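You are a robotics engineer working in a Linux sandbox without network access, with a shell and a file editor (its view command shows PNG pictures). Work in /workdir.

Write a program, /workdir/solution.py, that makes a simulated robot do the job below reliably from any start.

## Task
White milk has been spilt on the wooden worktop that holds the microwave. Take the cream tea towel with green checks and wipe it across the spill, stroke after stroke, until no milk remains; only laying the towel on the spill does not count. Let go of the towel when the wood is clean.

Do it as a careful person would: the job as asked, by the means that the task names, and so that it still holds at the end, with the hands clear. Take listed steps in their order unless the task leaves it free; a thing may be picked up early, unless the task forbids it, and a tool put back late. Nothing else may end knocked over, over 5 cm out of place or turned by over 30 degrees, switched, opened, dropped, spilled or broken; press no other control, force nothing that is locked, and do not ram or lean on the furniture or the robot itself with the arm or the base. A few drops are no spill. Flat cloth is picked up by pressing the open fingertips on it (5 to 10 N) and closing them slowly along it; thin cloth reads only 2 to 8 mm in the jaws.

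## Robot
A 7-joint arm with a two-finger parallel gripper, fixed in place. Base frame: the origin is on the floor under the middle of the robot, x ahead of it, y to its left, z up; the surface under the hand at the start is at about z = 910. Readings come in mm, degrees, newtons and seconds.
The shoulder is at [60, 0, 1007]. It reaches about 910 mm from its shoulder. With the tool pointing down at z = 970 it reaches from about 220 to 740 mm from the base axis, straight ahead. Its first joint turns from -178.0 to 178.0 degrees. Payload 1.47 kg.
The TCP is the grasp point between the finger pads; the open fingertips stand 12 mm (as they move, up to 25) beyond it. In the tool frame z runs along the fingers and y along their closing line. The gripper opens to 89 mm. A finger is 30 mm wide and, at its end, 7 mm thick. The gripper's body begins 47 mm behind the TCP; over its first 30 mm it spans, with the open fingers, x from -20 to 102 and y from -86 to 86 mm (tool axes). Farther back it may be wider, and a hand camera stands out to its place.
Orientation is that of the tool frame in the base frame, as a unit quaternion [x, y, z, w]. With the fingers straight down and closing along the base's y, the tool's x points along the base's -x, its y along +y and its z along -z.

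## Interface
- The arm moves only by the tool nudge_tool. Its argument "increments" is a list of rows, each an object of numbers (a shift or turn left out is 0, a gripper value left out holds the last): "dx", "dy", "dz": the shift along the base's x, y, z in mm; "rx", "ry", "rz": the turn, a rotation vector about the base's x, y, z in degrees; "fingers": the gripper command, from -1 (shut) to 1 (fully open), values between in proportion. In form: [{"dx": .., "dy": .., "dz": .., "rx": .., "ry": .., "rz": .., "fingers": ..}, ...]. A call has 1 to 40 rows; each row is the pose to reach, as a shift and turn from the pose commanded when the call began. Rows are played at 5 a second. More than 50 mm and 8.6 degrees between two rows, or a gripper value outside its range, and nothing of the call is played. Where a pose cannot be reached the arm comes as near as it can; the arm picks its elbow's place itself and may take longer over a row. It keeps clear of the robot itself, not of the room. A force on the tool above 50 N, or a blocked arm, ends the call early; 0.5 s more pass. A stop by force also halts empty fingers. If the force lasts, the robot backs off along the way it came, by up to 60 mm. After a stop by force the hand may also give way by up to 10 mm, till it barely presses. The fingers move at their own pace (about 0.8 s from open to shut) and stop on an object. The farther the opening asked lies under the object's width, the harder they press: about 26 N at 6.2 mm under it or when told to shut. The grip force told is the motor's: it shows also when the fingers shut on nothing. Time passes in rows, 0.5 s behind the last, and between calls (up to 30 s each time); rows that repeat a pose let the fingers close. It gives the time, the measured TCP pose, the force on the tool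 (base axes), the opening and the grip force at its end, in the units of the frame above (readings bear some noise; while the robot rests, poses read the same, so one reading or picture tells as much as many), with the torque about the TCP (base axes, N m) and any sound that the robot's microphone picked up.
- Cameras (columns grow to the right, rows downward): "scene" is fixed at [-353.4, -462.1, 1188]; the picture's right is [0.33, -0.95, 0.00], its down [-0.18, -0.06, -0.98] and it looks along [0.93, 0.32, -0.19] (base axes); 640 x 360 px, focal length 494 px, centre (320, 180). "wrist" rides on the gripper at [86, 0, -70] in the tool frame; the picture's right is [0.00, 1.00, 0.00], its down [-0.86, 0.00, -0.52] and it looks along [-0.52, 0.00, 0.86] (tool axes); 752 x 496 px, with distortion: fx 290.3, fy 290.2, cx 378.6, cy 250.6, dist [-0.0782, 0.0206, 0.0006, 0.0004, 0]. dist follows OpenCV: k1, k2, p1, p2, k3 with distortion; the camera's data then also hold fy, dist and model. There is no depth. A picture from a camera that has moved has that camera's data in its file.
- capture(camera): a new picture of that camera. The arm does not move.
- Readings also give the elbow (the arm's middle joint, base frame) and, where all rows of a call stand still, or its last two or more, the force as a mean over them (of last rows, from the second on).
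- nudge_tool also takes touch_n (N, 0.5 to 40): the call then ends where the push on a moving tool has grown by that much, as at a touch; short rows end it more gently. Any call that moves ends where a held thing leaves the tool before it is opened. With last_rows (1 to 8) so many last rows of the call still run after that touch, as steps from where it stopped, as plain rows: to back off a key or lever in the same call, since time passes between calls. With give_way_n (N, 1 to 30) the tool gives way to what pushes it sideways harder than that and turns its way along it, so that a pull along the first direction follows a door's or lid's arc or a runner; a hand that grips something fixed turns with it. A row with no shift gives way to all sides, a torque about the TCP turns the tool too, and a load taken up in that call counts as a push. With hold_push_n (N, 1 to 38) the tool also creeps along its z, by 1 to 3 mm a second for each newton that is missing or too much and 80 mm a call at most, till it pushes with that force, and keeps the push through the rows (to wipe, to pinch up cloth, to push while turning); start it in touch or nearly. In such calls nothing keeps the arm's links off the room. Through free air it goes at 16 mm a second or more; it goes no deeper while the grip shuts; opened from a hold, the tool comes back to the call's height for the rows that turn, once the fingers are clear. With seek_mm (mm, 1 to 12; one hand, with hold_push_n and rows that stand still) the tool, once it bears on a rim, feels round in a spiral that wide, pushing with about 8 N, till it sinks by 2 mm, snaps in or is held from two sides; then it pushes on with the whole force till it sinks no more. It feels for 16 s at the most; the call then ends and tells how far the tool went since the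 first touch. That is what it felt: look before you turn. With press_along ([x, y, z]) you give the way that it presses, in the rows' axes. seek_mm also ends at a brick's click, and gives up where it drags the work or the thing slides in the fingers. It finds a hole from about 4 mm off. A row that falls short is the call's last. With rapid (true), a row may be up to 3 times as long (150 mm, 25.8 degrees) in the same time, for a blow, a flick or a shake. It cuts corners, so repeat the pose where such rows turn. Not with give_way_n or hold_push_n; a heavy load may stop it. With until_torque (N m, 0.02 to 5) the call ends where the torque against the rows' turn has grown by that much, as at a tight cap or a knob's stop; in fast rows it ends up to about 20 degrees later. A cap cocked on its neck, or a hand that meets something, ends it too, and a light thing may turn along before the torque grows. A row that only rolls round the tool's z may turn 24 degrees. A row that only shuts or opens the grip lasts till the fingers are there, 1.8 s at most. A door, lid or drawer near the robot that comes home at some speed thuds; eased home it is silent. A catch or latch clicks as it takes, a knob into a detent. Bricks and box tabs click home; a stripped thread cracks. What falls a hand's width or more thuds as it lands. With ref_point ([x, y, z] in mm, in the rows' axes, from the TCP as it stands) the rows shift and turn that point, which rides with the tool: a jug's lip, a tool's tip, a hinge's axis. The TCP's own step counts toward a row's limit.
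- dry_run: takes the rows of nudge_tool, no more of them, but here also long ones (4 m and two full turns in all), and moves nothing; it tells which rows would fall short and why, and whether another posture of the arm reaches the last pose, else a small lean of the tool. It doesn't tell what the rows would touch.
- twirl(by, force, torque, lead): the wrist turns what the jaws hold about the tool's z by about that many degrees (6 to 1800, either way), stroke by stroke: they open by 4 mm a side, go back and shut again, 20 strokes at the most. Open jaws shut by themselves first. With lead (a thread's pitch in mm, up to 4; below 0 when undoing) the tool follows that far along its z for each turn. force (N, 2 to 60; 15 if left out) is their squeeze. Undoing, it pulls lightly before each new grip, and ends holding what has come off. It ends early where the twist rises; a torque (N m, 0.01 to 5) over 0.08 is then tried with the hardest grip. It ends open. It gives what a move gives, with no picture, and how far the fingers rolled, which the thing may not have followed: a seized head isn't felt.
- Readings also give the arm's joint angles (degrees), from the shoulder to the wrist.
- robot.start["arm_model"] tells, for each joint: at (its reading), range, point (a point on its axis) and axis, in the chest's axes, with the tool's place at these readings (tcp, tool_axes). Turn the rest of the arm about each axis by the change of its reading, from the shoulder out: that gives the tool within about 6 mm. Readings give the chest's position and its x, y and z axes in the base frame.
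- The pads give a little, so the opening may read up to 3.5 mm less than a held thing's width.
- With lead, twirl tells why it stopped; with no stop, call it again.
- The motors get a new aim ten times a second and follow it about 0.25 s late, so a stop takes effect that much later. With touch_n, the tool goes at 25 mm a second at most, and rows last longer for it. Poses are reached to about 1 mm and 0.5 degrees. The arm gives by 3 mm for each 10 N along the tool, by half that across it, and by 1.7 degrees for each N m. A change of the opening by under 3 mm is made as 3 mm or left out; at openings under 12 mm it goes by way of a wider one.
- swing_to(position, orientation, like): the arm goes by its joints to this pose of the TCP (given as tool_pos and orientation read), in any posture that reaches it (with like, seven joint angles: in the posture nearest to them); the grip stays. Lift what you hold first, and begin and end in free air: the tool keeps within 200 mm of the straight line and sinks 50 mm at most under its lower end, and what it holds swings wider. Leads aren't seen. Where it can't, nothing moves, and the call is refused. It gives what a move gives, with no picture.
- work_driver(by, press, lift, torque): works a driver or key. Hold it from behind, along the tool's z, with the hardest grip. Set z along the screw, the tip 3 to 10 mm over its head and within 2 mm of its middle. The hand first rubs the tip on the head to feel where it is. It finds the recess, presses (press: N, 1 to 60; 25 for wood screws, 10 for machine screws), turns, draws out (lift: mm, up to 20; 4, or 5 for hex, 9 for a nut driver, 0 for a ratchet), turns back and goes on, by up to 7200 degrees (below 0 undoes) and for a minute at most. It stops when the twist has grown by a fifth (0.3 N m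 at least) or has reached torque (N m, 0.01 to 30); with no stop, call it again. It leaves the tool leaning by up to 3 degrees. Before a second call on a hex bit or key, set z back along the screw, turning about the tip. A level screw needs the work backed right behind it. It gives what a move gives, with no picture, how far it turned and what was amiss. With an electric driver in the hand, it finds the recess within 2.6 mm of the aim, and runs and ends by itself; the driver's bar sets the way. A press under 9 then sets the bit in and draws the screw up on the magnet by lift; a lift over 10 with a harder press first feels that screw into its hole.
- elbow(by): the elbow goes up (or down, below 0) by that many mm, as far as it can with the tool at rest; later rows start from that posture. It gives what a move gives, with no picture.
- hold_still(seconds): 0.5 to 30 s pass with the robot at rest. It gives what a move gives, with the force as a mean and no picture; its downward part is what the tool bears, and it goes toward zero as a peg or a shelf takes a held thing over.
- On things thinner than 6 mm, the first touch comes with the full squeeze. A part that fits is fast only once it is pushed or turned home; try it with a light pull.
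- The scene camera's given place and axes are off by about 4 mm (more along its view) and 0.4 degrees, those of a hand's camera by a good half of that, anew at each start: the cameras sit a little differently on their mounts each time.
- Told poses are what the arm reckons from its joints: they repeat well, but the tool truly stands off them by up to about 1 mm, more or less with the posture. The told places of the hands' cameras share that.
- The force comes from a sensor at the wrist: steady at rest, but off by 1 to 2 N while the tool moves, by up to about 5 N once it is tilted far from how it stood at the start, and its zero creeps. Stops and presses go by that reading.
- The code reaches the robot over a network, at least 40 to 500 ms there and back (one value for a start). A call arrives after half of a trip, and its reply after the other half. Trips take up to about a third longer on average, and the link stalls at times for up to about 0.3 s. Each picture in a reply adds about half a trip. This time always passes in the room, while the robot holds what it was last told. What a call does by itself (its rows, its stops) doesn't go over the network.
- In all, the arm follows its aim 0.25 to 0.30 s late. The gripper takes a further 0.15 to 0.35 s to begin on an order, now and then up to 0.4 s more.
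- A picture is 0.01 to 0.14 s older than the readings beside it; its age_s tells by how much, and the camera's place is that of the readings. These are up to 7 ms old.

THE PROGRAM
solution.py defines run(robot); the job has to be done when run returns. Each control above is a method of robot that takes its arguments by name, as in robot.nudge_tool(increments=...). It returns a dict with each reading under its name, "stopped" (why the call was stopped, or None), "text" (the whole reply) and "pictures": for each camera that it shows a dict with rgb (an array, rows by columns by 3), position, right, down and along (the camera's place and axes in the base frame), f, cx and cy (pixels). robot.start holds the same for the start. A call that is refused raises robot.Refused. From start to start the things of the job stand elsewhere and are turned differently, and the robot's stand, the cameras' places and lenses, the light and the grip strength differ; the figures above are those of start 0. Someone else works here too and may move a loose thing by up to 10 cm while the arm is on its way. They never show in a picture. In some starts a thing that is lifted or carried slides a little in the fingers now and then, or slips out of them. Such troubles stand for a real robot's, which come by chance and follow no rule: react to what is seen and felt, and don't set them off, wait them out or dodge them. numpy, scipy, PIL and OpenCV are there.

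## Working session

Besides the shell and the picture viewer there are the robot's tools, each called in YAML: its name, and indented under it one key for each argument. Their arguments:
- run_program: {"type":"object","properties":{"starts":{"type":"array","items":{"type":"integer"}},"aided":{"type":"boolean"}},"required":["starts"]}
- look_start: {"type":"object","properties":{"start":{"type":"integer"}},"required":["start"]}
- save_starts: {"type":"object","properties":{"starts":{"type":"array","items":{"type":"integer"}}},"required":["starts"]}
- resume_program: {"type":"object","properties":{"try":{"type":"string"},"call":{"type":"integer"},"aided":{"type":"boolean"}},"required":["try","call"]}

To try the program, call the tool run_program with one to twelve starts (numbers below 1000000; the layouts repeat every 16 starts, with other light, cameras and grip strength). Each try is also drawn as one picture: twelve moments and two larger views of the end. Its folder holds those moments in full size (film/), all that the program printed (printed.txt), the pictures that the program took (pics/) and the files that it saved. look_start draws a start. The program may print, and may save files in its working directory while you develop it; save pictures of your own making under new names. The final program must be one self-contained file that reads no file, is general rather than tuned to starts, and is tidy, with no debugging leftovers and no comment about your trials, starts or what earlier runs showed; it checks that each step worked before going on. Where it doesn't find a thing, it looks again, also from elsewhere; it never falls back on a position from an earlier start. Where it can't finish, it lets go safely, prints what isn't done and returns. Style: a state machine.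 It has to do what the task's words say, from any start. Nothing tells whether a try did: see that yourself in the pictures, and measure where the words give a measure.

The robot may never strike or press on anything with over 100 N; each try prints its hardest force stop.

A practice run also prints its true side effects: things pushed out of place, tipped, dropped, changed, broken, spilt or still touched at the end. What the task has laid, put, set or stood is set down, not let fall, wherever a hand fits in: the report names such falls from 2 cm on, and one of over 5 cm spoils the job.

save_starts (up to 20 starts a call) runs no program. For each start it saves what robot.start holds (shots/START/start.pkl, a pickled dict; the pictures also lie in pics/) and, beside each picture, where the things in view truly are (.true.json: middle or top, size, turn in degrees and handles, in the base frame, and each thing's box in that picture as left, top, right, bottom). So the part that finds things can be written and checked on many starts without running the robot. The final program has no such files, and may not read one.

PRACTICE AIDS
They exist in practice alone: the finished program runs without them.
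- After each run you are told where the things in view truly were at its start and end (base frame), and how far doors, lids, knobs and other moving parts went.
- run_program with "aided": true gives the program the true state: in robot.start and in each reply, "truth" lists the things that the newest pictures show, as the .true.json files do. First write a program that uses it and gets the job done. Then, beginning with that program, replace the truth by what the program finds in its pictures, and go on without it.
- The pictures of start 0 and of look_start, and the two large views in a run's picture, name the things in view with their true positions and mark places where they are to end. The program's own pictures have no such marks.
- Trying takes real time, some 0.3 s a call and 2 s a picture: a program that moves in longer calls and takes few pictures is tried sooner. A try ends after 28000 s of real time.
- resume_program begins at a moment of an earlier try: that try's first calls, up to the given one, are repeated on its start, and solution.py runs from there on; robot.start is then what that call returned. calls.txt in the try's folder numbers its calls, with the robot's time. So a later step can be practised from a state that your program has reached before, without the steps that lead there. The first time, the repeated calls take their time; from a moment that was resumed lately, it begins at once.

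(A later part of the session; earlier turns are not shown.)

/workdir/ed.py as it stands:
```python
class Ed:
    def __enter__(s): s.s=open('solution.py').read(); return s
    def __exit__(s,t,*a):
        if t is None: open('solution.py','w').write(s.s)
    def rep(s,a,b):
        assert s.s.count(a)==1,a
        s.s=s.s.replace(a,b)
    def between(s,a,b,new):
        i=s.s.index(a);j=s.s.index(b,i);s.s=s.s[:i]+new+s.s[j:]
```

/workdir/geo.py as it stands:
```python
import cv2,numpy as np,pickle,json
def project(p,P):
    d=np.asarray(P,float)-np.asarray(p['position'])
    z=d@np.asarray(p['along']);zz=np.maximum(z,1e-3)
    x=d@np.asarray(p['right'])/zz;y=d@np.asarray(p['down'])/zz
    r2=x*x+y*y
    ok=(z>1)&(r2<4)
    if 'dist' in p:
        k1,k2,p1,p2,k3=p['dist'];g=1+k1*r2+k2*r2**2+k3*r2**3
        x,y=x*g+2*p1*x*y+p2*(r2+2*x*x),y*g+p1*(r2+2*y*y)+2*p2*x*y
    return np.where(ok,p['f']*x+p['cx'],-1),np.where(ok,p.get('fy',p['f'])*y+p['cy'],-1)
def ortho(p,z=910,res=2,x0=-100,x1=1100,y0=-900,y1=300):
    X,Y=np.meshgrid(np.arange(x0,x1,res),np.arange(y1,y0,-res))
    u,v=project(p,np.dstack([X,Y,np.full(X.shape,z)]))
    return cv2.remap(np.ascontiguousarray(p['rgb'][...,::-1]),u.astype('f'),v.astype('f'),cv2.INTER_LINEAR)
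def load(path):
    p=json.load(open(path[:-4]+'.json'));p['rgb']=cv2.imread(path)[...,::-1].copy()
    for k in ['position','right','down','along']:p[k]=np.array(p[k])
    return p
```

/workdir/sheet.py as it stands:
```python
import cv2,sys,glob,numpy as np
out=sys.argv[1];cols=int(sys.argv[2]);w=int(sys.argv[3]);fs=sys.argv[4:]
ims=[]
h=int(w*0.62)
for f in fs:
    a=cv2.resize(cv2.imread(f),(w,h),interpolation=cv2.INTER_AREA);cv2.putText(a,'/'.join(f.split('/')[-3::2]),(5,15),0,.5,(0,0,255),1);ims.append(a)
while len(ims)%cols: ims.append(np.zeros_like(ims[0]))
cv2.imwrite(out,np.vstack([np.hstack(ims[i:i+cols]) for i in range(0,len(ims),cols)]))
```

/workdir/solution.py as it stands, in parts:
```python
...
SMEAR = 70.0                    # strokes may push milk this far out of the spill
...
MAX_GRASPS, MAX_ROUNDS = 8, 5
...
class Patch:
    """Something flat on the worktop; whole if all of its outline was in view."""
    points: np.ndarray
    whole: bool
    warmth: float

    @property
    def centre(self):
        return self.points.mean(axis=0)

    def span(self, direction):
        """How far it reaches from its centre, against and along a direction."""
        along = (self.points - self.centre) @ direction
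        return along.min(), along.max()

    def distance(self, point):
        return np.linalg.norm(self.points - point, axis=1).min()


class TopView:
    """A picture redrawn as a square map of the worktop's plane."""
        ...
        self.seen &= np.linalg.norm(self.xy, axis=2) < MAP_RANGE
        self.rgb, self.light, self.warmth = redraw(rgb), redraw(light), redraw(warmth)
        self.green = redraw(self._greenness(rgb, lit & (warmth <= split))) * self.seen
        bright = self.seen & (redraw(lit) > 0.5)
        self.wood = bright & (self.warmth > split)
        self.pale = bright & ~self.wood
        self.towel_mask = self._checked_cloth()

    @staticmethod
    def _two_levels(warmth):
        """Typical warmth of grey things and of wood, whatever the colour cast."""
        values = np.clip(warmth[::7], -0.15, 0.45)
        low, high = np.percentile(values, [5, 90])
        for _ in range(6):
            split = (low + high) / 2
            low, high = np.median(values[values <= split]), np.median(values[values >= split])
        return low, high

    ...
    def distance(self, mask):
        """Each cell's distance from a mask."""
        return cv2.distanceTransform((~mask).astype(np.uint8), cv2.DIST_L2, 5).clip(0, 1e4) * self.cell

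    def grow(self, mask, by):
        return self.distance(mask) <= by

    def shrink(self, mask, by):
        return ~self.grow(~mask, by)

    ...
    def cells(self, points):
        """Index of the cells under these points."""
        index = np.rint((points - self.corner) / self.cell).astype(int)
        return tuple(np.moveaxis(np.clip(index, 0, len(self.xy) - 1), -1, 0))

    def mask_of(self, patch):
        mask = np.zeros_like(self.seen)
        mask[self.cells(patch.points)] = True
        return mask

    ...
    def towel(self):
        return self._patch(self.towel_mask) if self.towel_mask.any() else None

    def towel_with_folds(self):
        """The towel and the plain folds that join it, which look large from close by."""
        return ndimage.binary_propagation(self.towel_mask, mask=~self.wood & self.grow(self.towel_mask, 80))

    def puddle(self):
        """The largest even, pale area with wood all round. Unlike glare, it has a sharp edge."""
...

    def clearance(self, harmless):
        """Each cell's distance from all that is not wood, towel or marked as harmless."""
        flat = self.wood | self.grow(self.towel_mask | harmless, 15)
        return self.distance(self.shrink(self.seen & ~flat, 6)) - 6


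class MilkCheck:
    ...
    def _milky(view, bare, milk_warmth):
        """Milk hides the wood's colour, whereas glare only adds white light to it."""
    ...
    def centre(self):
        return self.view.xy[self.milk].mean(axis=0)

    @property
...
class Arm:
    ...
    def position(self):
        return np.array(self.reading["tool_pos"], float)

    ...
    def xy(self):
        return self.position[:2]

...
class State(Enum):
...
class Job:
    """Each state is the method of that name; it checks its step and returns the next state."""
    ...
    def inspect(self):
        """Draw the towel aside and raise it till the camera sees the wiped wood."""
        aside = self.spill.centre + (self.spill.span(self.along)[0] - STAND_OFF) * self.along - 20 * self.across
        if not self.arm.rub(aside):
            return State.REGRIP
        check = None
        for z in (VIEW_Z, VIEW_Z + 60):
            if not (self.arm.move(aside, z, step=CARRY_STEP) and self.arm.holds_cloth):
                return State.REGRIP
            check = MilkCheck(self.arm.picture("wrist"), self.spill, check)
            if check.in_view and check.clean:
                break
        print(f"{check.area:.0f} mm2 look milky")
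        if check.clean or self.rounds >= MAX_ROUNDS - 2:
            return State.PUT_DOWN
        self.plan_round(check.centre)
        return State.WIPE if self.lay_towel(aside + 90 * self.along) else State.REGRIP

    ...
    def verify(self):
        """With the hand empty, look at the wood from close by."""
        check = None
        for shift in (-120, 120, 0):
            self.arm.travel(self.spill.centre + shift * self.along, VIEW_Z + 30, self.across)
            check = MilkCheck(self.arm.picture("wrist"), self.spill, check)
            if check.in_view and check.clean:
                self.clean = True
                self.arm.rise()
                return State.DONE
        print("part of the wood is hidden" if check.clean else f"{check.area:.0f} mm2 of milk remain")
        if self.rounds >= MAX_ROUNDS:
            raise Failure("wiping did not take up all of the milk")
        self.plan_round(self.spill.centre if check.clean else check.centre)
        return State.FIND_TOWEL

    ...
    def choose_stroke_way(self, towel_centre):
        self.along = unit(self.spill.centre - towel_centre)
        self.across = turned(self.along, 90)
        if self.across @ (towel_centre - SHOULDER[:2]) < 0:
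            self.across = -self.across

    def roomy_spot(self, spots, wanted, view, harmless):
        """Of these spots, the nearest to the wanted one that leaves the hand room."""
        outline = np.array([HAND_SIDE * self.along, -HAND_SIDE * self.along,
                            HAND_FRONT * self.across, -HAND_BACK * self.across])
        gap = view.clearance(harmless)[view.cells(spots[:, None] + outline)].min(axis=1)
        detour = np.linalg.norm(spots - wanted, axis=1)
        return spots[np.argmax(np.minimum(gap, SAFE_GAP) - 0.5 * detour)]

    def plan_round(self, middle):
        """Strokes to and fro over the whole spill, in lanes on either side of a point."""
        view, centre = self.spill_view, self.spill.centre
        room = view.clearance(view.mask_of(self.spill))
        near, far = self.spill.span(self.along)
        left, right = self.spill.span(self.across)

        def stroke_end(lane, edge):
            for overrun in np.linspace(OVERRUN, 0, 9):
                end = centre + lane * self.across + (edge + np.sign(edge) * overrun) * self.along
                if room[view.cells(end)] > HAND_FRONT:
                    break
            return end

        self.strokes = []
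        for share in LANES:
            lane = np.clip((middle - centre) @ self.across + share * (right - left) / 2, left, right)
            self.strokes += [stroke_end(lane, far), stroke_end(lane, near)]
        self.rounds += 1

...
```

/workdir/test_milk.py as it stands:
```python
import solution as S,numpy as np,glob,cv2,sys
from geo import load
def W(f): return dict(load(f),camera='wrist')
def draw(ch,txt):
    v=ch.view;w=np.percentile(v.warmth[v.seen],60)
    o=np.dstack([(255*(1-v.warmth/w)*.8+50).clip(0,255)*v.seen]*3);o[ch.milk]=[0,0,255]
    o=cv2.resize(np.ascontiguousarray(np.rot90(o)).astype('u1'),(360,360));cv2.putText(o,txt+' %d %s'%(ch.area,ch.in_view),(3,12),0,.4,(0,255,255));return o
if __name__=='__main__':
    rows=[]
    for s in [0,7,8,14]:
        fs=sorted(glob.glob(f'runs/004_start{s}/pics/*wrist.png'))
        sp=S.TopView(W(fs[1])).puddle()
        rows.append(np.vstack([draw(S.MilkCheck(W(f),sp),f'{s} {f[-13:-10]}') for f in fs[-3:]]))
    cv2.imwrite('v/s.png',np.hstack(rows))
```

```bash
cd /workdir && cp solution_clean.py solution.py; grep -v '^      ' runs/009_start17/printed.txt; grep view runs/009_start26/printed.txt; ls runs/009_start17/pics/*wrist.png runs/009_start29/pics/*wrist.png | tr '\n' ' '; python3 sheet.py v/a.png 4 470 $(ls runs/009_start17/pics/*wrist.png | tail -10) $(ls runs/009_start29/pics/*wrist.png | tail -6)
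```

```text
SCENARIO slip_wipe4
   0.0 s  FIND_SPILL
milk at [ 516. -260.]
   4.9 s  FIND_TOWEL
towel at [ 259. -450.]
   6.8 s  APPROACH
overlap 0.9351341745157278
   9.8 s  GRASP
  19.3 s  WIPE
  34.6 s  REGRIP
the hold on the towel is lost (the jaws are empty)
  38.7 s  FIND_TOWEL
towel at [ 464. -267.]
  40.0 s  APPROACH
overlap 0.8181818181818182
  42.9 s  GRASP
  52.1 s  WIPE
  68.8 s  INSPECT
4603 mm2 look milky
  79.2 s  WIPE
 106.0 s  INSPECT
0 mm2 look milky
 110.4 s  PUT_DOWN
 120.2 s  VERIFY
Done: the wood is clean and the towel is let go.
view 0 [ 534. -229.] [ 318. -400.]
view 1 [ 528. -227.] [ 284. -431.]
view 2 [ 549. -225.] [ 298. -426.]
view 3 [ 527. -227.] [ 283. -430.]
view 4 [ 529. -214.] [ 290. -418.]
view 5 [ 527. -227.] [ 283. -430.]
view 6 [ 550. -225.] [ 282. -394.]
view 7 [ 527. -227.] [ 283. -431.]
view 8 [ 549. -224.] [ 333. -444.]
view 9 [ 527. -227.] [ 283. -430.]
view 10 [ 548. -225.] None
view 0 [ 548. -225.] [ 297. -414.]
runs/009_start17/pics/000_wrist.png runs/009_start17/pics/001_wrist.png runs/009_start17/pics/003_wrist.png runs/009_start17/pics/004_wrist.png runs/009_start17/pics/007_wrist.png runs/009_start17/pics/010_wrist.png runs/009_start17/pics/028_wrist.png runs/009_start17/pics/029_wrist.png runs/009_start17/pics/031_wrist.png runs/009_start17/pics/035_wrist.png runs/009_start17/pics/052_wrist.png runs/009_start17/pics/054_wrist.png runs/009_start17/pics/078_wrist.png runs/009_start17/pics/079_wrist.png runs/009_start17/pics/086_wrist.png runs/009_start17/pics/090_wrist.png runs/009_start29/pics/000_wrist.png runs/009_start29/pics/002_wrist.png runs/009_start29/pics/005_wrist.png runs/009_start29/pics/006_wrist.png runs/009_start29/pics/008_wrist.png runs/009_start29/pics/012_wrist.png runs/009_start29/pics/038_wrist.png runs/009_start29/pics/040_wrist.png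 runs/009_start29/pics/063_wrist.png runs/009_start29/pics/064_wrist.png runs/009_start29/pics/072_wrist.png runs/009_start29/pics/076_wrist.png 
```

View /workdir/v/a.png

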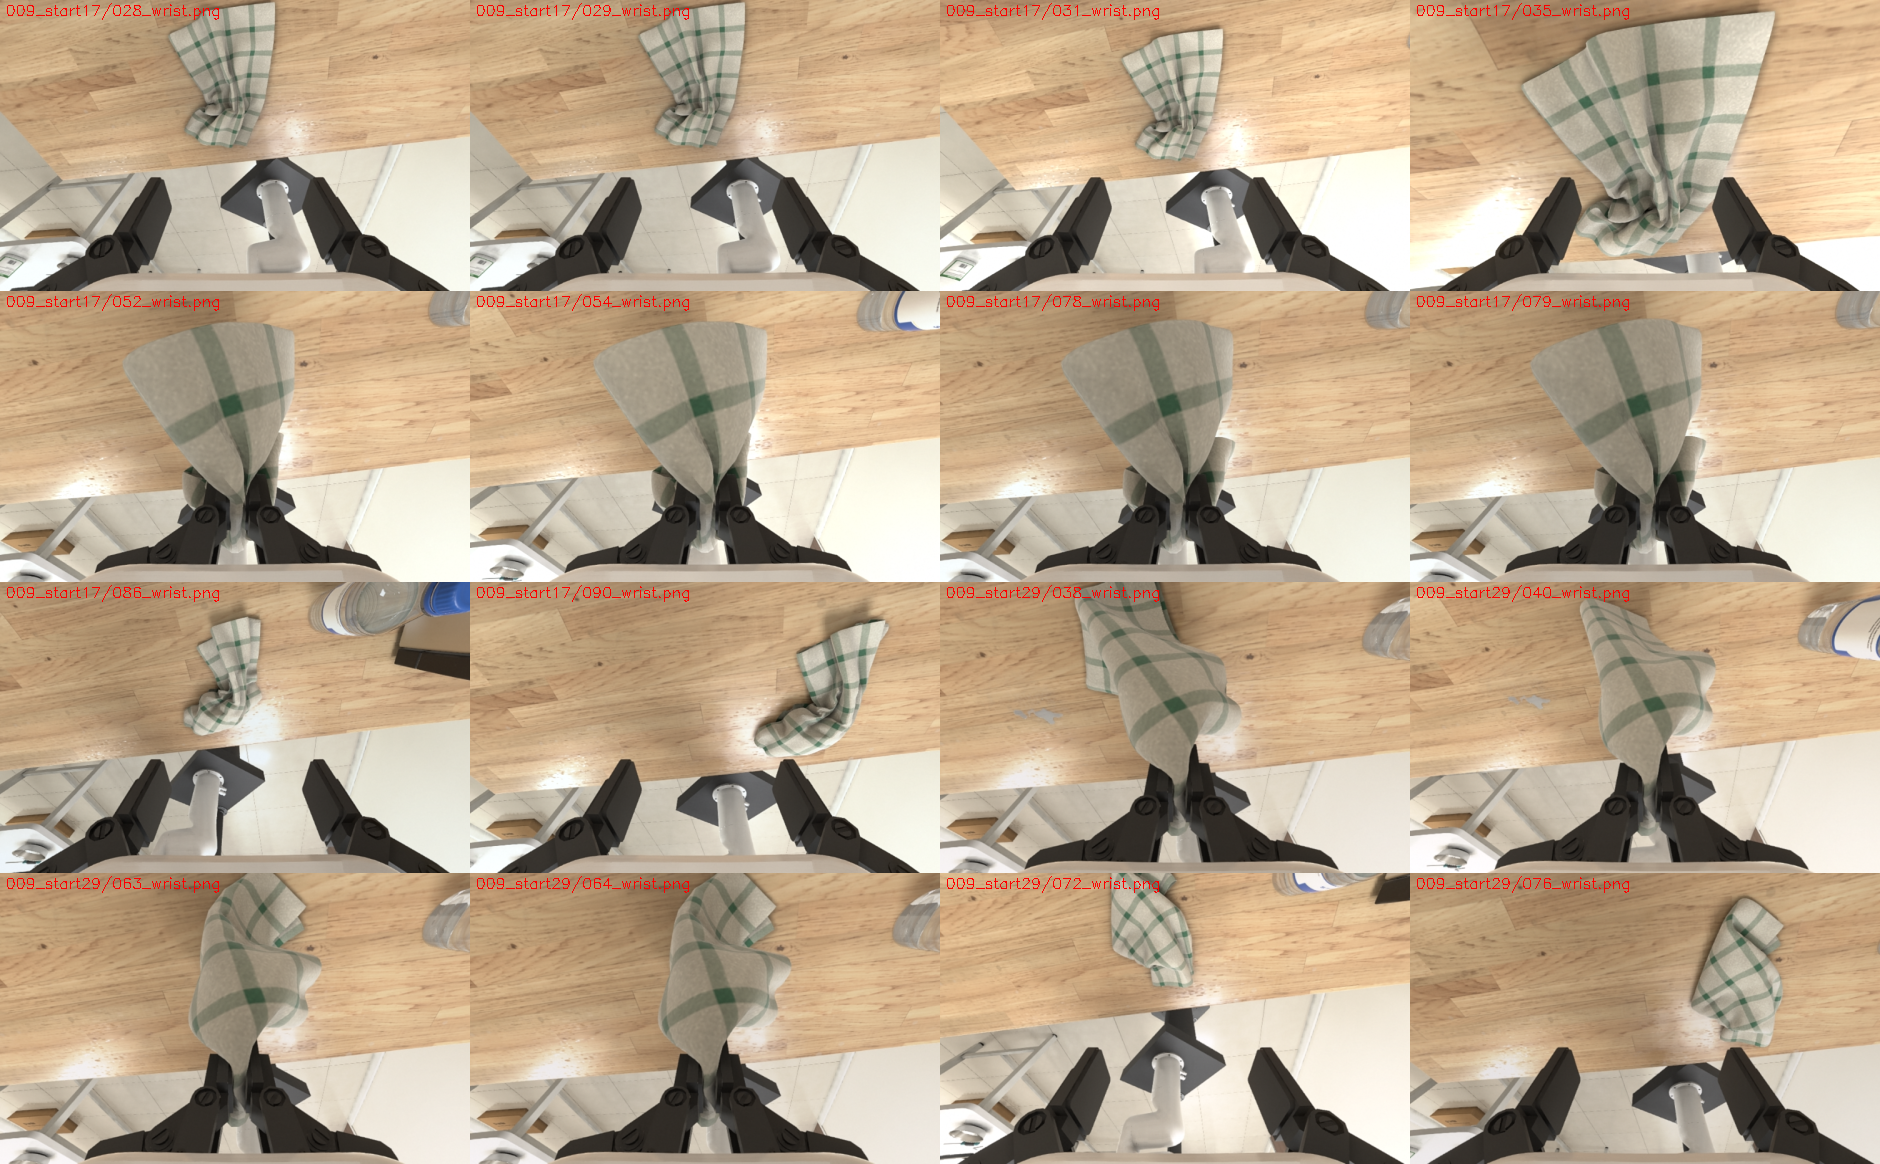

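```bash
cd /workdir && cp solution.py solution_v9.py && cat > e10.py <<'E'
from ed import Ed
with Ed() as e:
    e.between('    def clearance(self, harmless):','    @staticmethod\n    def _milky','''    def obstacles(self, harmless):
        """All that is in view and is not wood, towel or marked as harmless."""
        flat = self.wood | self.grow(self.towel_mask | harmless, 15)
        return self.grow(self.shrink(self.seen & ~flat, 6), 6)


class MilkCheck:
    """Close looks at where the spill was: what has been in view, and what is still milky."""

    def __init__(self, picture, spill, earlier=None):
        half = np.abs(spill.points - spill.centre).max() + SMEAR + 30
        view = self.view = TopView(picture, spill.centre, half, cell=1.0)
        from_spill = view.distance(view.mask_of(spill))
        self.bare = view.seen & ~view.grow(view.towel_with_folds(), 15)
        milky = view.seen & self._milky(view, self.bare, spill.warmth) if self.bare.any() else self.bare
        # What reaches in from farther out is cloth or glare, and hides the wood.
        cover = ndimage.binary_propagation(milky & (from_spill > SMEAR + 25), mask=milky)
        self.bare = self.bare & ~view.grow(cover, 10)
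        self.milk = milky & self.bare & (from_spill < SMEAR)
        if earlier:     # seen from elsewhere, glints have moved but milk has not
            self.milk = (self.milk | earlier.milk) & self._in_doubt() & earlier._in_doubt()
            self.bare |= earlier.bare
        self.share_seen = self.bare[from_spill < 15].mean()

    def _in_doubt(self):
        return self.view.grow(self.milk | ~self.bare, 5)

''')
    e.rep('''    @property
    def clean(self):
        return self.area < 4
''','''    @property
    def shows_milk(self):
        return self.area >= 4

    @property
    def clean(self):
        return self.share_seen > 0.98 and not self.shows_milk
''')
    e.rep('''        return self.view.xy[self.milk].mean(axis=0)
''','''        """The middle of the milk that is left, or else of the spill."""
        return self.view.xy[self.milk].mean(axis=0) if self.shows_milk else self.view.xy.mean(axis=(0, 1))
''')
    e.rep('''            if check.in_view and check.clean:
                break
        print(f"{check.area:.0f} mm2 look milky")
        if check.clean or self.rounds >= MAX_ROUNDS - 2:
            return State.PUT_DOWN
''','''            if check.clean:
                break
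        if (check.share_seen > 0.7 and not check.shows_milk) or self.rounds >= MAX_ROUNDS - 2:
            return State.PUT_DOWN
        print(check)
''')
    e.rep('''            if check.in_view and check.clean:
                self.clean = True''','''            if check.clean:
                self.clean = True''')
    e.rep('''        print("part of the wood is hidden" if check.clean else f"{check.area:.0f} mm2 of milk remain")
''','''        print(check)
''')
    e.rep('self.plan_round(self.spill.centre if check.clean else check.centre)','self.plan_round(check.centre)')
    e.rep('''    def _in_doubt(self):''','''    def __str__(self):
        return f"{self.area:.0f} mm2 look milky, with {self.share_seen:.0%} of the spill's place in view"

    def _in_doubt(self):''')
    e.rep('gap = view.clearance(harmless)[','gap = view.distance(view.obstacles(harmless))[')
    e.rep('''        room = view.clearance(view.mask_of(self.spill))
''','''        milk = view.mask_of(self.spill)
        # A thing's foot, unlike glare, shows at the same place in both views.
        room = view.distance(view.obstacles(milk) & self.towel_view.obstacles(milk))
''')
E
python3 e10.py && cat > t10.py <<'E'
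import solution as S,solution_v9 as O,numpy as np,glob,cv2,sys
from geo import load
def W(f): return dict(load(f),camera='wrist')
class Rb: start={'tool_pos':[300,-400,1100]}
tiles=[]
for d in sorted(sum([glob.glob(f'runs/{k}_start*') for k in sys.argv[1:]],[])):
    fs=sorted(glob.glob(d+'/pics/*wrist.png'));ps=[W(f) for f in fs]
    zs=[p['position'][2]-70 for p in ps]
    ih=[i for i,z in enumerate(zs) if z<990][0]
    j=S.Job(Rb)
    j.spill_view=S.TopView(ps[ih-2]);j.spill=j.spill_view.puddle()
    v=j.towel_view=S.TopView(ps[ih-1]);j.towel=v.towel();j.choose_stroke_way(j.towel.centre)
    j.plan_round(j.spill.centre);n,f=j.spill.span(j.along)
    ov=[int(round(abs((e-j.spill.centre)@j.along-(n if i%2 else f)))) for i,e in enumerate(j.strokes[:6])]
    out=[];c=None;zl=0
    for p,z in list(zip(ps,zs))[ih+1:]:
        if z>1160 or z<1000: c=None;continue
        c=S.MilkCheck(p,j.spill,c if z>1100 else None)
        out.append(f'z{z:.0f}:{c.area:.0f}/{c.share_seen:.2f}')
    print(d[5:],ov,*out)
    if len(tiles)<8:
        sv=j.spill_view;m=sv.mask_of(j.spill);o=sv.rgb[...,::-1]*sv.seen[...,None]
        o[sv.obstacles(m),1:]*=.6;o[sv.obstacles(m)&v.obstacles(m)]=(0,0,255)
        for q in j.strokes:
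            a,b=sv.cells(q);o[a-1:a+2,b-1:b+2]=(0,160,0)
        o=np.pad(o,((130,130),(130,130),(0,0)));a,b=sv.cells(j.spill.centre-100*j.along)
        tiles.append(cv2.resize(np.ascontiguousarray(np.rot90(o[a:a+260,b:b+260].clip(0,255))).astype('u1'),(400,400)))
cv2.imwrite('v/s.png',np.vstack([np.hstack(tiles[i:i+4]) for i in (0,4)]))
E
python3 t10.py 008 009
```

```text
008_start10 [85, 85, 85, 85, 85, 85] z1085:0/1.00 z1115:0/1.00
008_start11 [85, 85, 85, 85, 85, 85] z1082:0/1.00 z1145:0/1.00 z1114:0/1.00
008_start19 [85, 85, 85, 85, 85, 85] z1086:0/1.00 z1114:0/1.00
008_start23 [85, 85, 85, 85, 85, 85] z1082:0/1.00 z1114:0/1.00
008_start3 [85, 85, 85, 85, 85, 85] z1085:16/1.00 z1145:0/1.00 z1114:0/1.00
008_start31 [85, 85, 85, 85, 85, 85] z1084:0/1.00 z1114:0/1.00
008_start37 [85, 85, 85, 85, 85, 85] z1081:0/1.00 z1115:0/1.00
008_start42 [85, 85, 85, 85, 85, 85] z1085:0/1.00 z1114:0/1.00
008_start46 [85, 85, 85, 85, 85, 85] z1082:6/0.96 z1144:0/0.96 z1082:7/1.00 z1144:0/1.00 z1114:0/1.00
008_start55 [85, 85, 85, 85, 85, 85] z1081:14/1.00 z1145:0/1.00 z1114:0/1.00
008_start8 [85, 85, 85, 85, 85, 85] z1085:23/1.00 z1145:0/1.00 z1115:0/1.00
008_start9 [85, 85, 85, 85, 85, 85] z1086:0/1.00 z1114:0/1.00
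009_start16 [85, 85, 85, 85, 85, 85] z1082:0/1.00 z1081:1/1.00 z1115:0/1.00
009_start17 [85, 85, 85, 85, 85, 85] z1082:0/1.00 z1146:0/1.00 z1085:0/0.98 z1085:0/0.98 z1114:0/1.00
009_start18 [85, 85, 85, 85, 85, 85] z1081:0/1.00 z1081:0/1.00 z1114:0/1.00
009_start20 [85, 85, 85, 85, 85, 85] z1081:1/1.00 z1081:8/1.00 z1115:0/1.00
009_start21 [85, 85, 85, 85, 85, 85] z1081:3968/1.00 z1145:4244/1.00 z1085:0/1.00 z1085:0/1.00 z1115:0/1.00
009_start22 [85, 85, 85, 85, 85, 85] z1086:1386/1.00 z1145:1464/1.00 z1145:1474/1.00 z1114:1386/1.00 z1115:1505/1.00 z1115:1530/1.00 z1082:4/1.00 z1145:0/1.00 z1145:0/1.00 z1114:0/1.00
009_start24 [85, 85, 85, 85, 85, 85] z1081:0/1.00 z1081:0/1.00 z1115:0/1.00
009_start26 [85, 85, 85, 85, 85, 85] z1085:0/1.00 z1085:0/1.00 z1115:0/1.00
009_start27 [85, 85, 85, 85, 85, 85] z1086:0/1.00 z1086:0/1.00 z1115:0/1.00
009_start28 [85, 85, 85, 85, 85, 85] z1085:2/1.00 z1085:3/1.00 z1115:0/1.00
009_start29 [85, 85, 85, 85, 85, 85] z1085:1006/1.00 z1145:1060/1.00 z1086:0/1.00 z1085:0/1.00 z1114:0/1.00
009_start30 [85, 85, 85, 85, 85, 85] z1082:11352/1.00 z1145:11562/1.00
```

View /workdir/v/s.png

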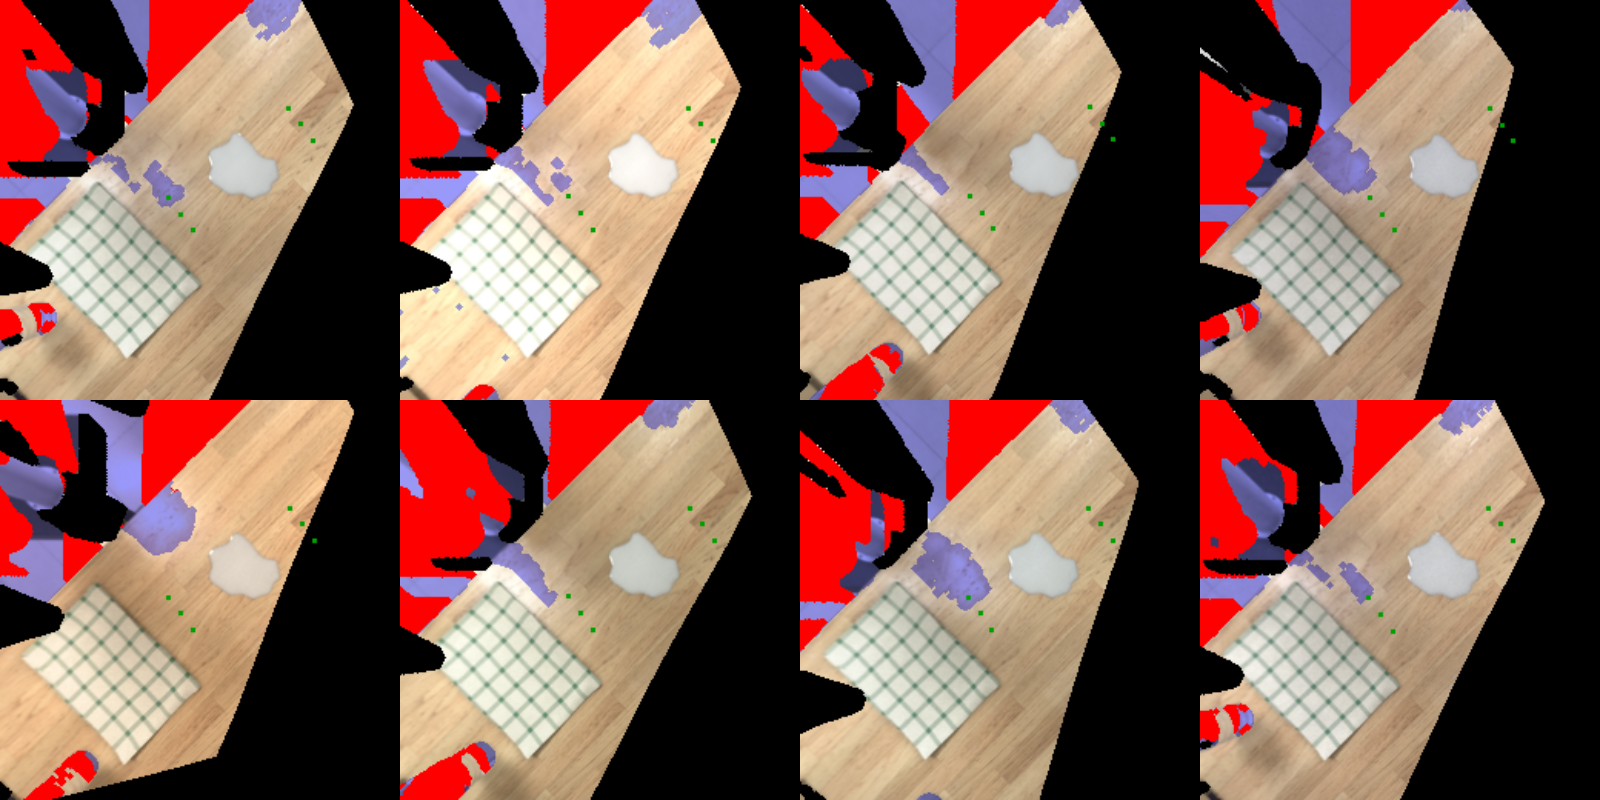

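```bash
cd /workdir && sed -i 's/ch.in_view/round(ch.share_seen,2)/' test_milk.py && python3 test_milk.py && python3 -m pyflakes solution.py 2>&1 | head; awk 'length>115' solution.py; sed -n '195,262p;385,580p' solution.py
```

```text
python3.13: No module named pyflakes
        for part in parts(self.grow(self.shrink(checked, 9), 9)):
            cloth = part | (self.grow(part, 25) & self.pale)
            rim = self.grow(cloth, 15) & ~cloth
            if (self.area(part) > 2500 and self.area(part & (self.green > 2 * STRIPE_GREEN)) > 100
                    and self.wood[part].mean() < 0.4 and self.wood[rim].mean() > 0.15):
                return parts(cloth)[0]
        return np.zeros_like(self.seen)

    def towel(self):
        return self._patch(self.towel_mask) if self.towel_mask.any() else None

    def towel_with_folds(self):
        """The towel and the plain folds that join it, which look large from close by."""
        return ndimage.binary_propagation(self.towel_mask, mask=~self.wood & self.grow(self.towel_mask, 80))

    def puddle(self):
        """The largest even, pale area with wood all round. Unlike glare, it has a sharp edge."""
        cloth = self.grow(self.towel_mask, 9)
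        for part in parts(self.grow(self.shrink(self.pale & ~cloth, 6), 6)):
            core = self.shrink(part, 6)
            inside = self.shrink(part, 3) & ~self.shrink(part, 12)
            rim = self.grow(part, 12) & ~self.grow(part, 3) & ~cloth
            outside = rim & self.seen
            if not (600 < self.area(part) < 40000 and core.any() and outside.sum() > 0.6 * rim.sum()):
                continue
            step = np.median(self.warmth[outside]) - np.median(self.warmth[inside])
            dim, usual, bright = np.percentile(self.light[core], [10, 50, 90])
            if (self.wood[outside].mean() > 0.85 and step > 0.7 * self.contrast
                    and bright - dim < 0.15 * usual and usual > 1.03 * np.median(self.light[outside])):
                return self._patch(part)
        return None

    def obstacles(self, harmless):
        """All that is in view and is not wood, towel or marked as harmless."""
        flat = self.wood | self.grow(self.towel_mask | harmless, 15)
        return self.grow(self.shrink(self.seen & ~flat, 6), 6)


class MilkCheck:
    """Close looks at where the spill was: what has been in view, and what is still milky."""

    def __init__(self, picture, spill, earlier=None):
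        half = np.abs(spill.points - spill.centre).max() + SMEAR + 30
        view = self.view = TopView(picture, spill.centre, half, cell=1.0)
        from_spill = view.distance(view.mask_of(spill))
        self.bare = view.seen & ~view.grow(view.towel_with_folds(), 15)
        milky = view.seen & self._milky(view, self.bare, spill.warmth) if self.bare.any() else self.bare
        # What reaches in from farther out is cloth or glare, and hides the wood.
        cover = ndimage.binary_propagation(milky & (from_spill > SMEAR + 25), mask=milky)
        self.bare = self.bare & ~view.grow(cover, 10)
        self.milk = milky & self.bare & (from_spill < SMEAR)
        if earlier:     # seen from elsewhere, glints have moved but milk has not
            self.milk = (self.milk | earlier.milk) & self._in_doubt() & earlier._in_doubt()
            self.bare |= earlier.bare
        self.share_seen = self.bare[from_spill < 15].mean()

    def __str__(self):
        return f"{self.area:.0f} mm2 look milky, with {self.share_seen:.0%} of the spill's place in view"

    def _in_doubt(self):
        return self.view.grow(self.milk | ~self.bare, 5)

    @staticmethod
    def _milky(view, bare, milk_warmth):
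        """Milk hides the wood's colour, whereas glare only adds white light to it."""
        wood_warmth = np.percentile(view.warmth[bare], 60)
        paleness = (wood_warmth - view.warmth) / max(wood_warmth - milk_warmth, 0.05)
        red, blue = view.rgb[..., 0], view.rgb[..., 2]
    def rub(self, xy):
        """Slide to a place while pressing down; tells whether the cloth came along."""
        z = self.position[2]
        rows = self._line(np.append(within_reach(xy, z), z), np.zeros(3), WIPE_STEP)
        return self._play(rows, hold_push_n=WIPE_N) and self.holds_cloth

    def behind_fingertips(self, picture):
        """The places on the worktop's plane that the open fingertips hide in a picture."""
        eye = np.asarray(picture["position"])
        rays = self.position + self.rotation.apply(FINGERTIPS) - eye
        return [(eye + ray * (WORKTOP_Z - eye[2]) / ray[2])[:2] for ray in rays]


# ----------------------------------------------------------------- the job

class State(Enum):
    FIND_SPILL = auto()
    FIND_TOWEL = auto()
    APPROACH = auto()
    GRASP = auto()
    WIPE = auto()
    INSPECT = auto()
    PUT_DOWN = auto()
    VERIFY = auto()
    REGRIP = auto()
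    DONE = auto()


class Job:
    """Each state is the method of that name; it checks its step and returns the next state."""

    def __init__(self, robot):
        self.arm = Arm(robot)
        self.start_way = unit(self.arm.xy - SHOULDER[:2])
        self.visits = Counter()
        self.spill = self.spill_view = None
        self.towel = self.towel_view = None
        self.along = None       # way of the strokes, from the towel to the spill
        self.across = None      # the hand's heading: the jaws close along the strokes
        self.home = None        # where the towel was taken up
        self.strokes = []       # ends of the strokes still to be made
        self.rounds = 0
        self.clean = False

    def run(self):
        state = State.FIND_SPILL
        try:
            while state is not State.DONE:
                print(f"{self.arm.reading['clock']:6.1f} s  {state.name}")
                self.visits[state] += 1
                state = getattr(self, state.name.lower())()
            print("Done: the wood is clean and the towel is let go.")
        except (Failure, self.arm.robot.Refused) as trouble:
            self.give_up(trouble)

    # -- states

    def find_spill(self):
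        """Find the milk. A thing that lies flat shows at the same place from elsewhere."""
        for view in self.search():
            hint = view.puddle()
            for shift in (-140, 140, 0):
                if hint is None:
                    break
                out = unit(hint.centre - SHOULDER[:2])
                self.arm.travel(hint.centre - 40 * out + shift * turned(out, 90), TRAVEL_Z, out)
                above = TopView(self.arm.picture("wrist"))
                puddle = above.puddle()
                if puddle and puddle.whole and puddle.distance(hint.centre) < 15:
                    self.spill, self.spill_view = puddle, above
                    print(f"milk at {puddle.centre.round()}")
                    return State.FIND_TOWEL
                hint = puddle or hint
        raise Failure("no spill was found")

    def find_towel(self):
        """Find the towel and bring the hand over its middle."""
        if self.visits[State.FIND_TOWEL] > MAX_GRASPS:
            raise Failure("the towel could not be kept in the hand")
        for view in self.search():
            towel = view.towel()
            for _ in range(4):
                if towel is None:
                    break
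                if self.home is None:
                    self.choose_stroke_way(towel.centre)
                aim = towel.centre
                self.arm.travel(aim + 20 * self.across, TRAVEL_Z, self.across)
                above = TopView(self.arm.picture("wrist"))
                towel = above.towel()
                if towel is not None and np.linalg.norm(towel.centre - aim) < 25:
                    self.towel, self.towel_view = towel, above
                    print(f"towel at {towel.centre.round()}")
                    return State.APPROACH
        raise Failure("the towel was not found")

    def approach(self):
        """Come down over the towel, and make sure that it still lies there."""
        view = self.towel_view
        depth = view.distance(~view.towel_mask)
        spots = view.xy[depth >= min(60.0, 0.8 * depth.max())]
        spot = self.roomy_spot(spots, self.towel.centre, view, view.mask_of(self.spill))
        self.arm.travel(spot, HOVER_Z, self.across)
        view = TopView(self.arm.picture("wrist"))
        expected = view.mask_of(self.towel) & view.seen
        overlap = (expected & view.towel_mask).sum() / max((expected | view.towel_mask).sum(), 1)
        if overlap < 0.7:
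            print("the towel is not where it was seen")
            return State.FIND_TOWEL
        return State.GRASP

    def grasp(self):
        if not self.arm.touch_down():
            raise Failure("no worktop was felt under the towel")
        self.arm.pinch()
        if not self.arm.holds_cloth:
            return State.REGRIP
        if self.home is None:
            self.home = self.arm.xy
            self.plan_round(self.spill.centre)
        return State.WIPE

    def wipe(self):
        while self.strokes:
            if not self.arm.rub(self.strokes.pop(0)):
                return State.REGRIP
        return State.INSPECT

    def inspect(self):
        """Draw the towel aside and raise it till the camera sees the wiped wood."""
        aside = self.spill.centre + (self.spill.span(self.along)[0] - STAND_OFF) * self.along - 20 * self.across
        if not self.arm.rub(aside):
            return State.REGRIP
        check = None
        for z in (VIEW_Z, VIEW_Z + 60):
            if not (self.arm.move(aside, z, step=CARRY_STEP) and self.arm.holds_cloth):
                return State.REGRIP
            check = MilkCheck(self.arm.picture("wrist"), self.spill, check)
            if check.clean:
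                break
        if (check.share_seen > 0.7 and not check.shows_milk) or self.rounds >= MAX_ROUNDS - 2:
            return State.PUT_DOWN
        print(check)
        self.plan_round(check.centre)
        return State.WIPE if self.lay_towel(aside + 90 * self.along) else State.REGRIP

    def put_down(self):
        """Lay the towel back where it was, or as near as there is room."""
        view = TopView(self.arm.picture("wrist"))
        spots = np.linspace(self.home, self.arm.xy, 10)
        if not self.lay_towel(self.roomy_spot(spots, self.home, view, view.towel_with_folds())):
            return State.REGRIP
        self.let_go()
        return State.VERIFY

    def verify(self):
        """With the hand empty, look at the wood from close by."""
        check = None
        for shift in (-120, 120, 0):
            self.arm.travel(self.spill.centre + shift * self.along, VIEW_Z + 30, self.across)
            check = MilkCheck(self.arm.picture("wrist"), self.spill, check)
            if check.clean:
                self.clean = True
                self.arm.rise()
                return State.DONE
        print(check)
        if self.rounds >= MAX_ROUNDS:
            raise Failure("wiping did not take up all of the milk")
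        self.plan_round(check.centre)
        return State.FIND_TOWEL

    def regrip(self):
        print(f"the hold on the towel is lost ({self.arm.reading['stopped'] or 'the jaws are empty'})")
        self.let_go()
        return State.FIND_TOWEL

    # -- steps that the states share

    def search(self):
        """Views of the worktop: from where the hand is, then from an arc round the robot."""
        self.arm.rise()
        yield TopView(self.arm.picture("wrist"))
        yield TopView(self.arm.picture("scene"))
        for swing in (0, -35, -70, 35, 70):
            out = turned(self.start_way, swing)
            self.arm.travel(SHOULDER[:2] + 380 * out, TRAVEL_Z + 60, out)
            yield TopView(self.arm.picture("wrist"))
            yield TopView(self.arm.picture("scene"))

    def choose_stroke_way(self, towel_centre):
        self.along = unit(self.spill.centre - towel_centre)
        self.across = turned(self.along, 90)
        if self.across @ (towel_centre - SHOULDER[:2]) < 0:
            self.across = -self.across

    def roomy_spot(self, spots, wanted, view, harmless):
```

View /workdir/v/s.png

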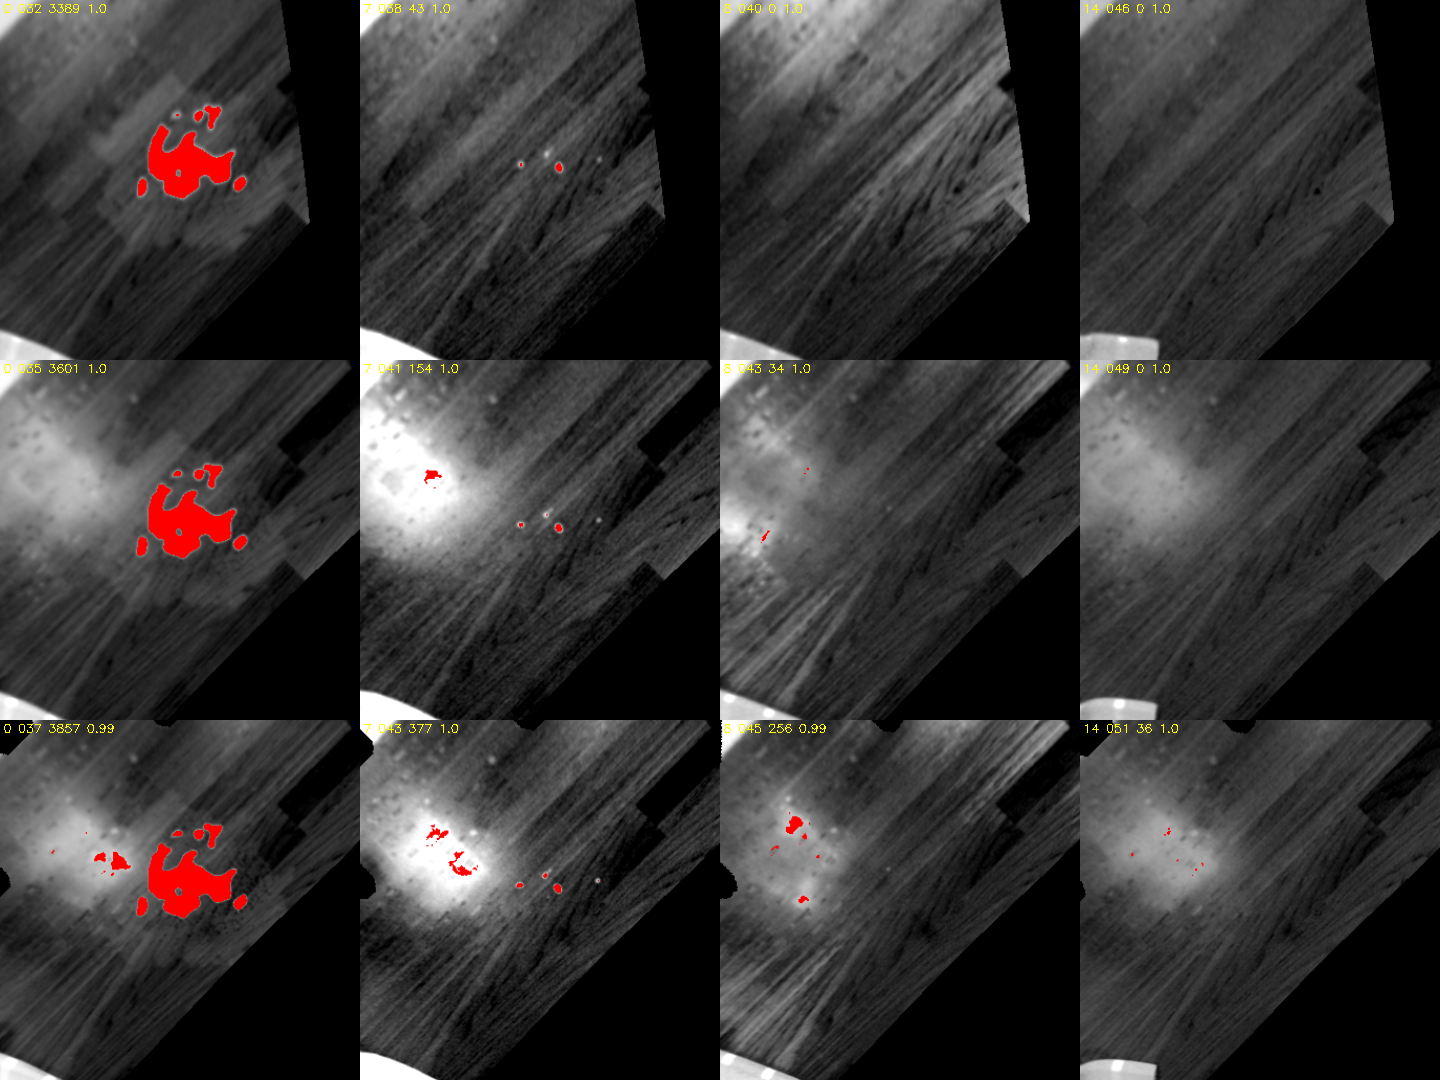

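```bash
cd /workdir && python3 - <<'E'
from ed import Ed
with Ed() as e:
    e.rep('''        if overlap < 0.7:
''','''        crumpled = self.home is not None    # a heap's outline changes with the view
        if overlap < (0.5 if crumpled else 0.7):
''')
E
cp solution.py solution_clean.py; python3 -c "import solution"; grep -n "TABLE\|truth\|open(" solution.py
```

```text
314:    def is_open(self):
```

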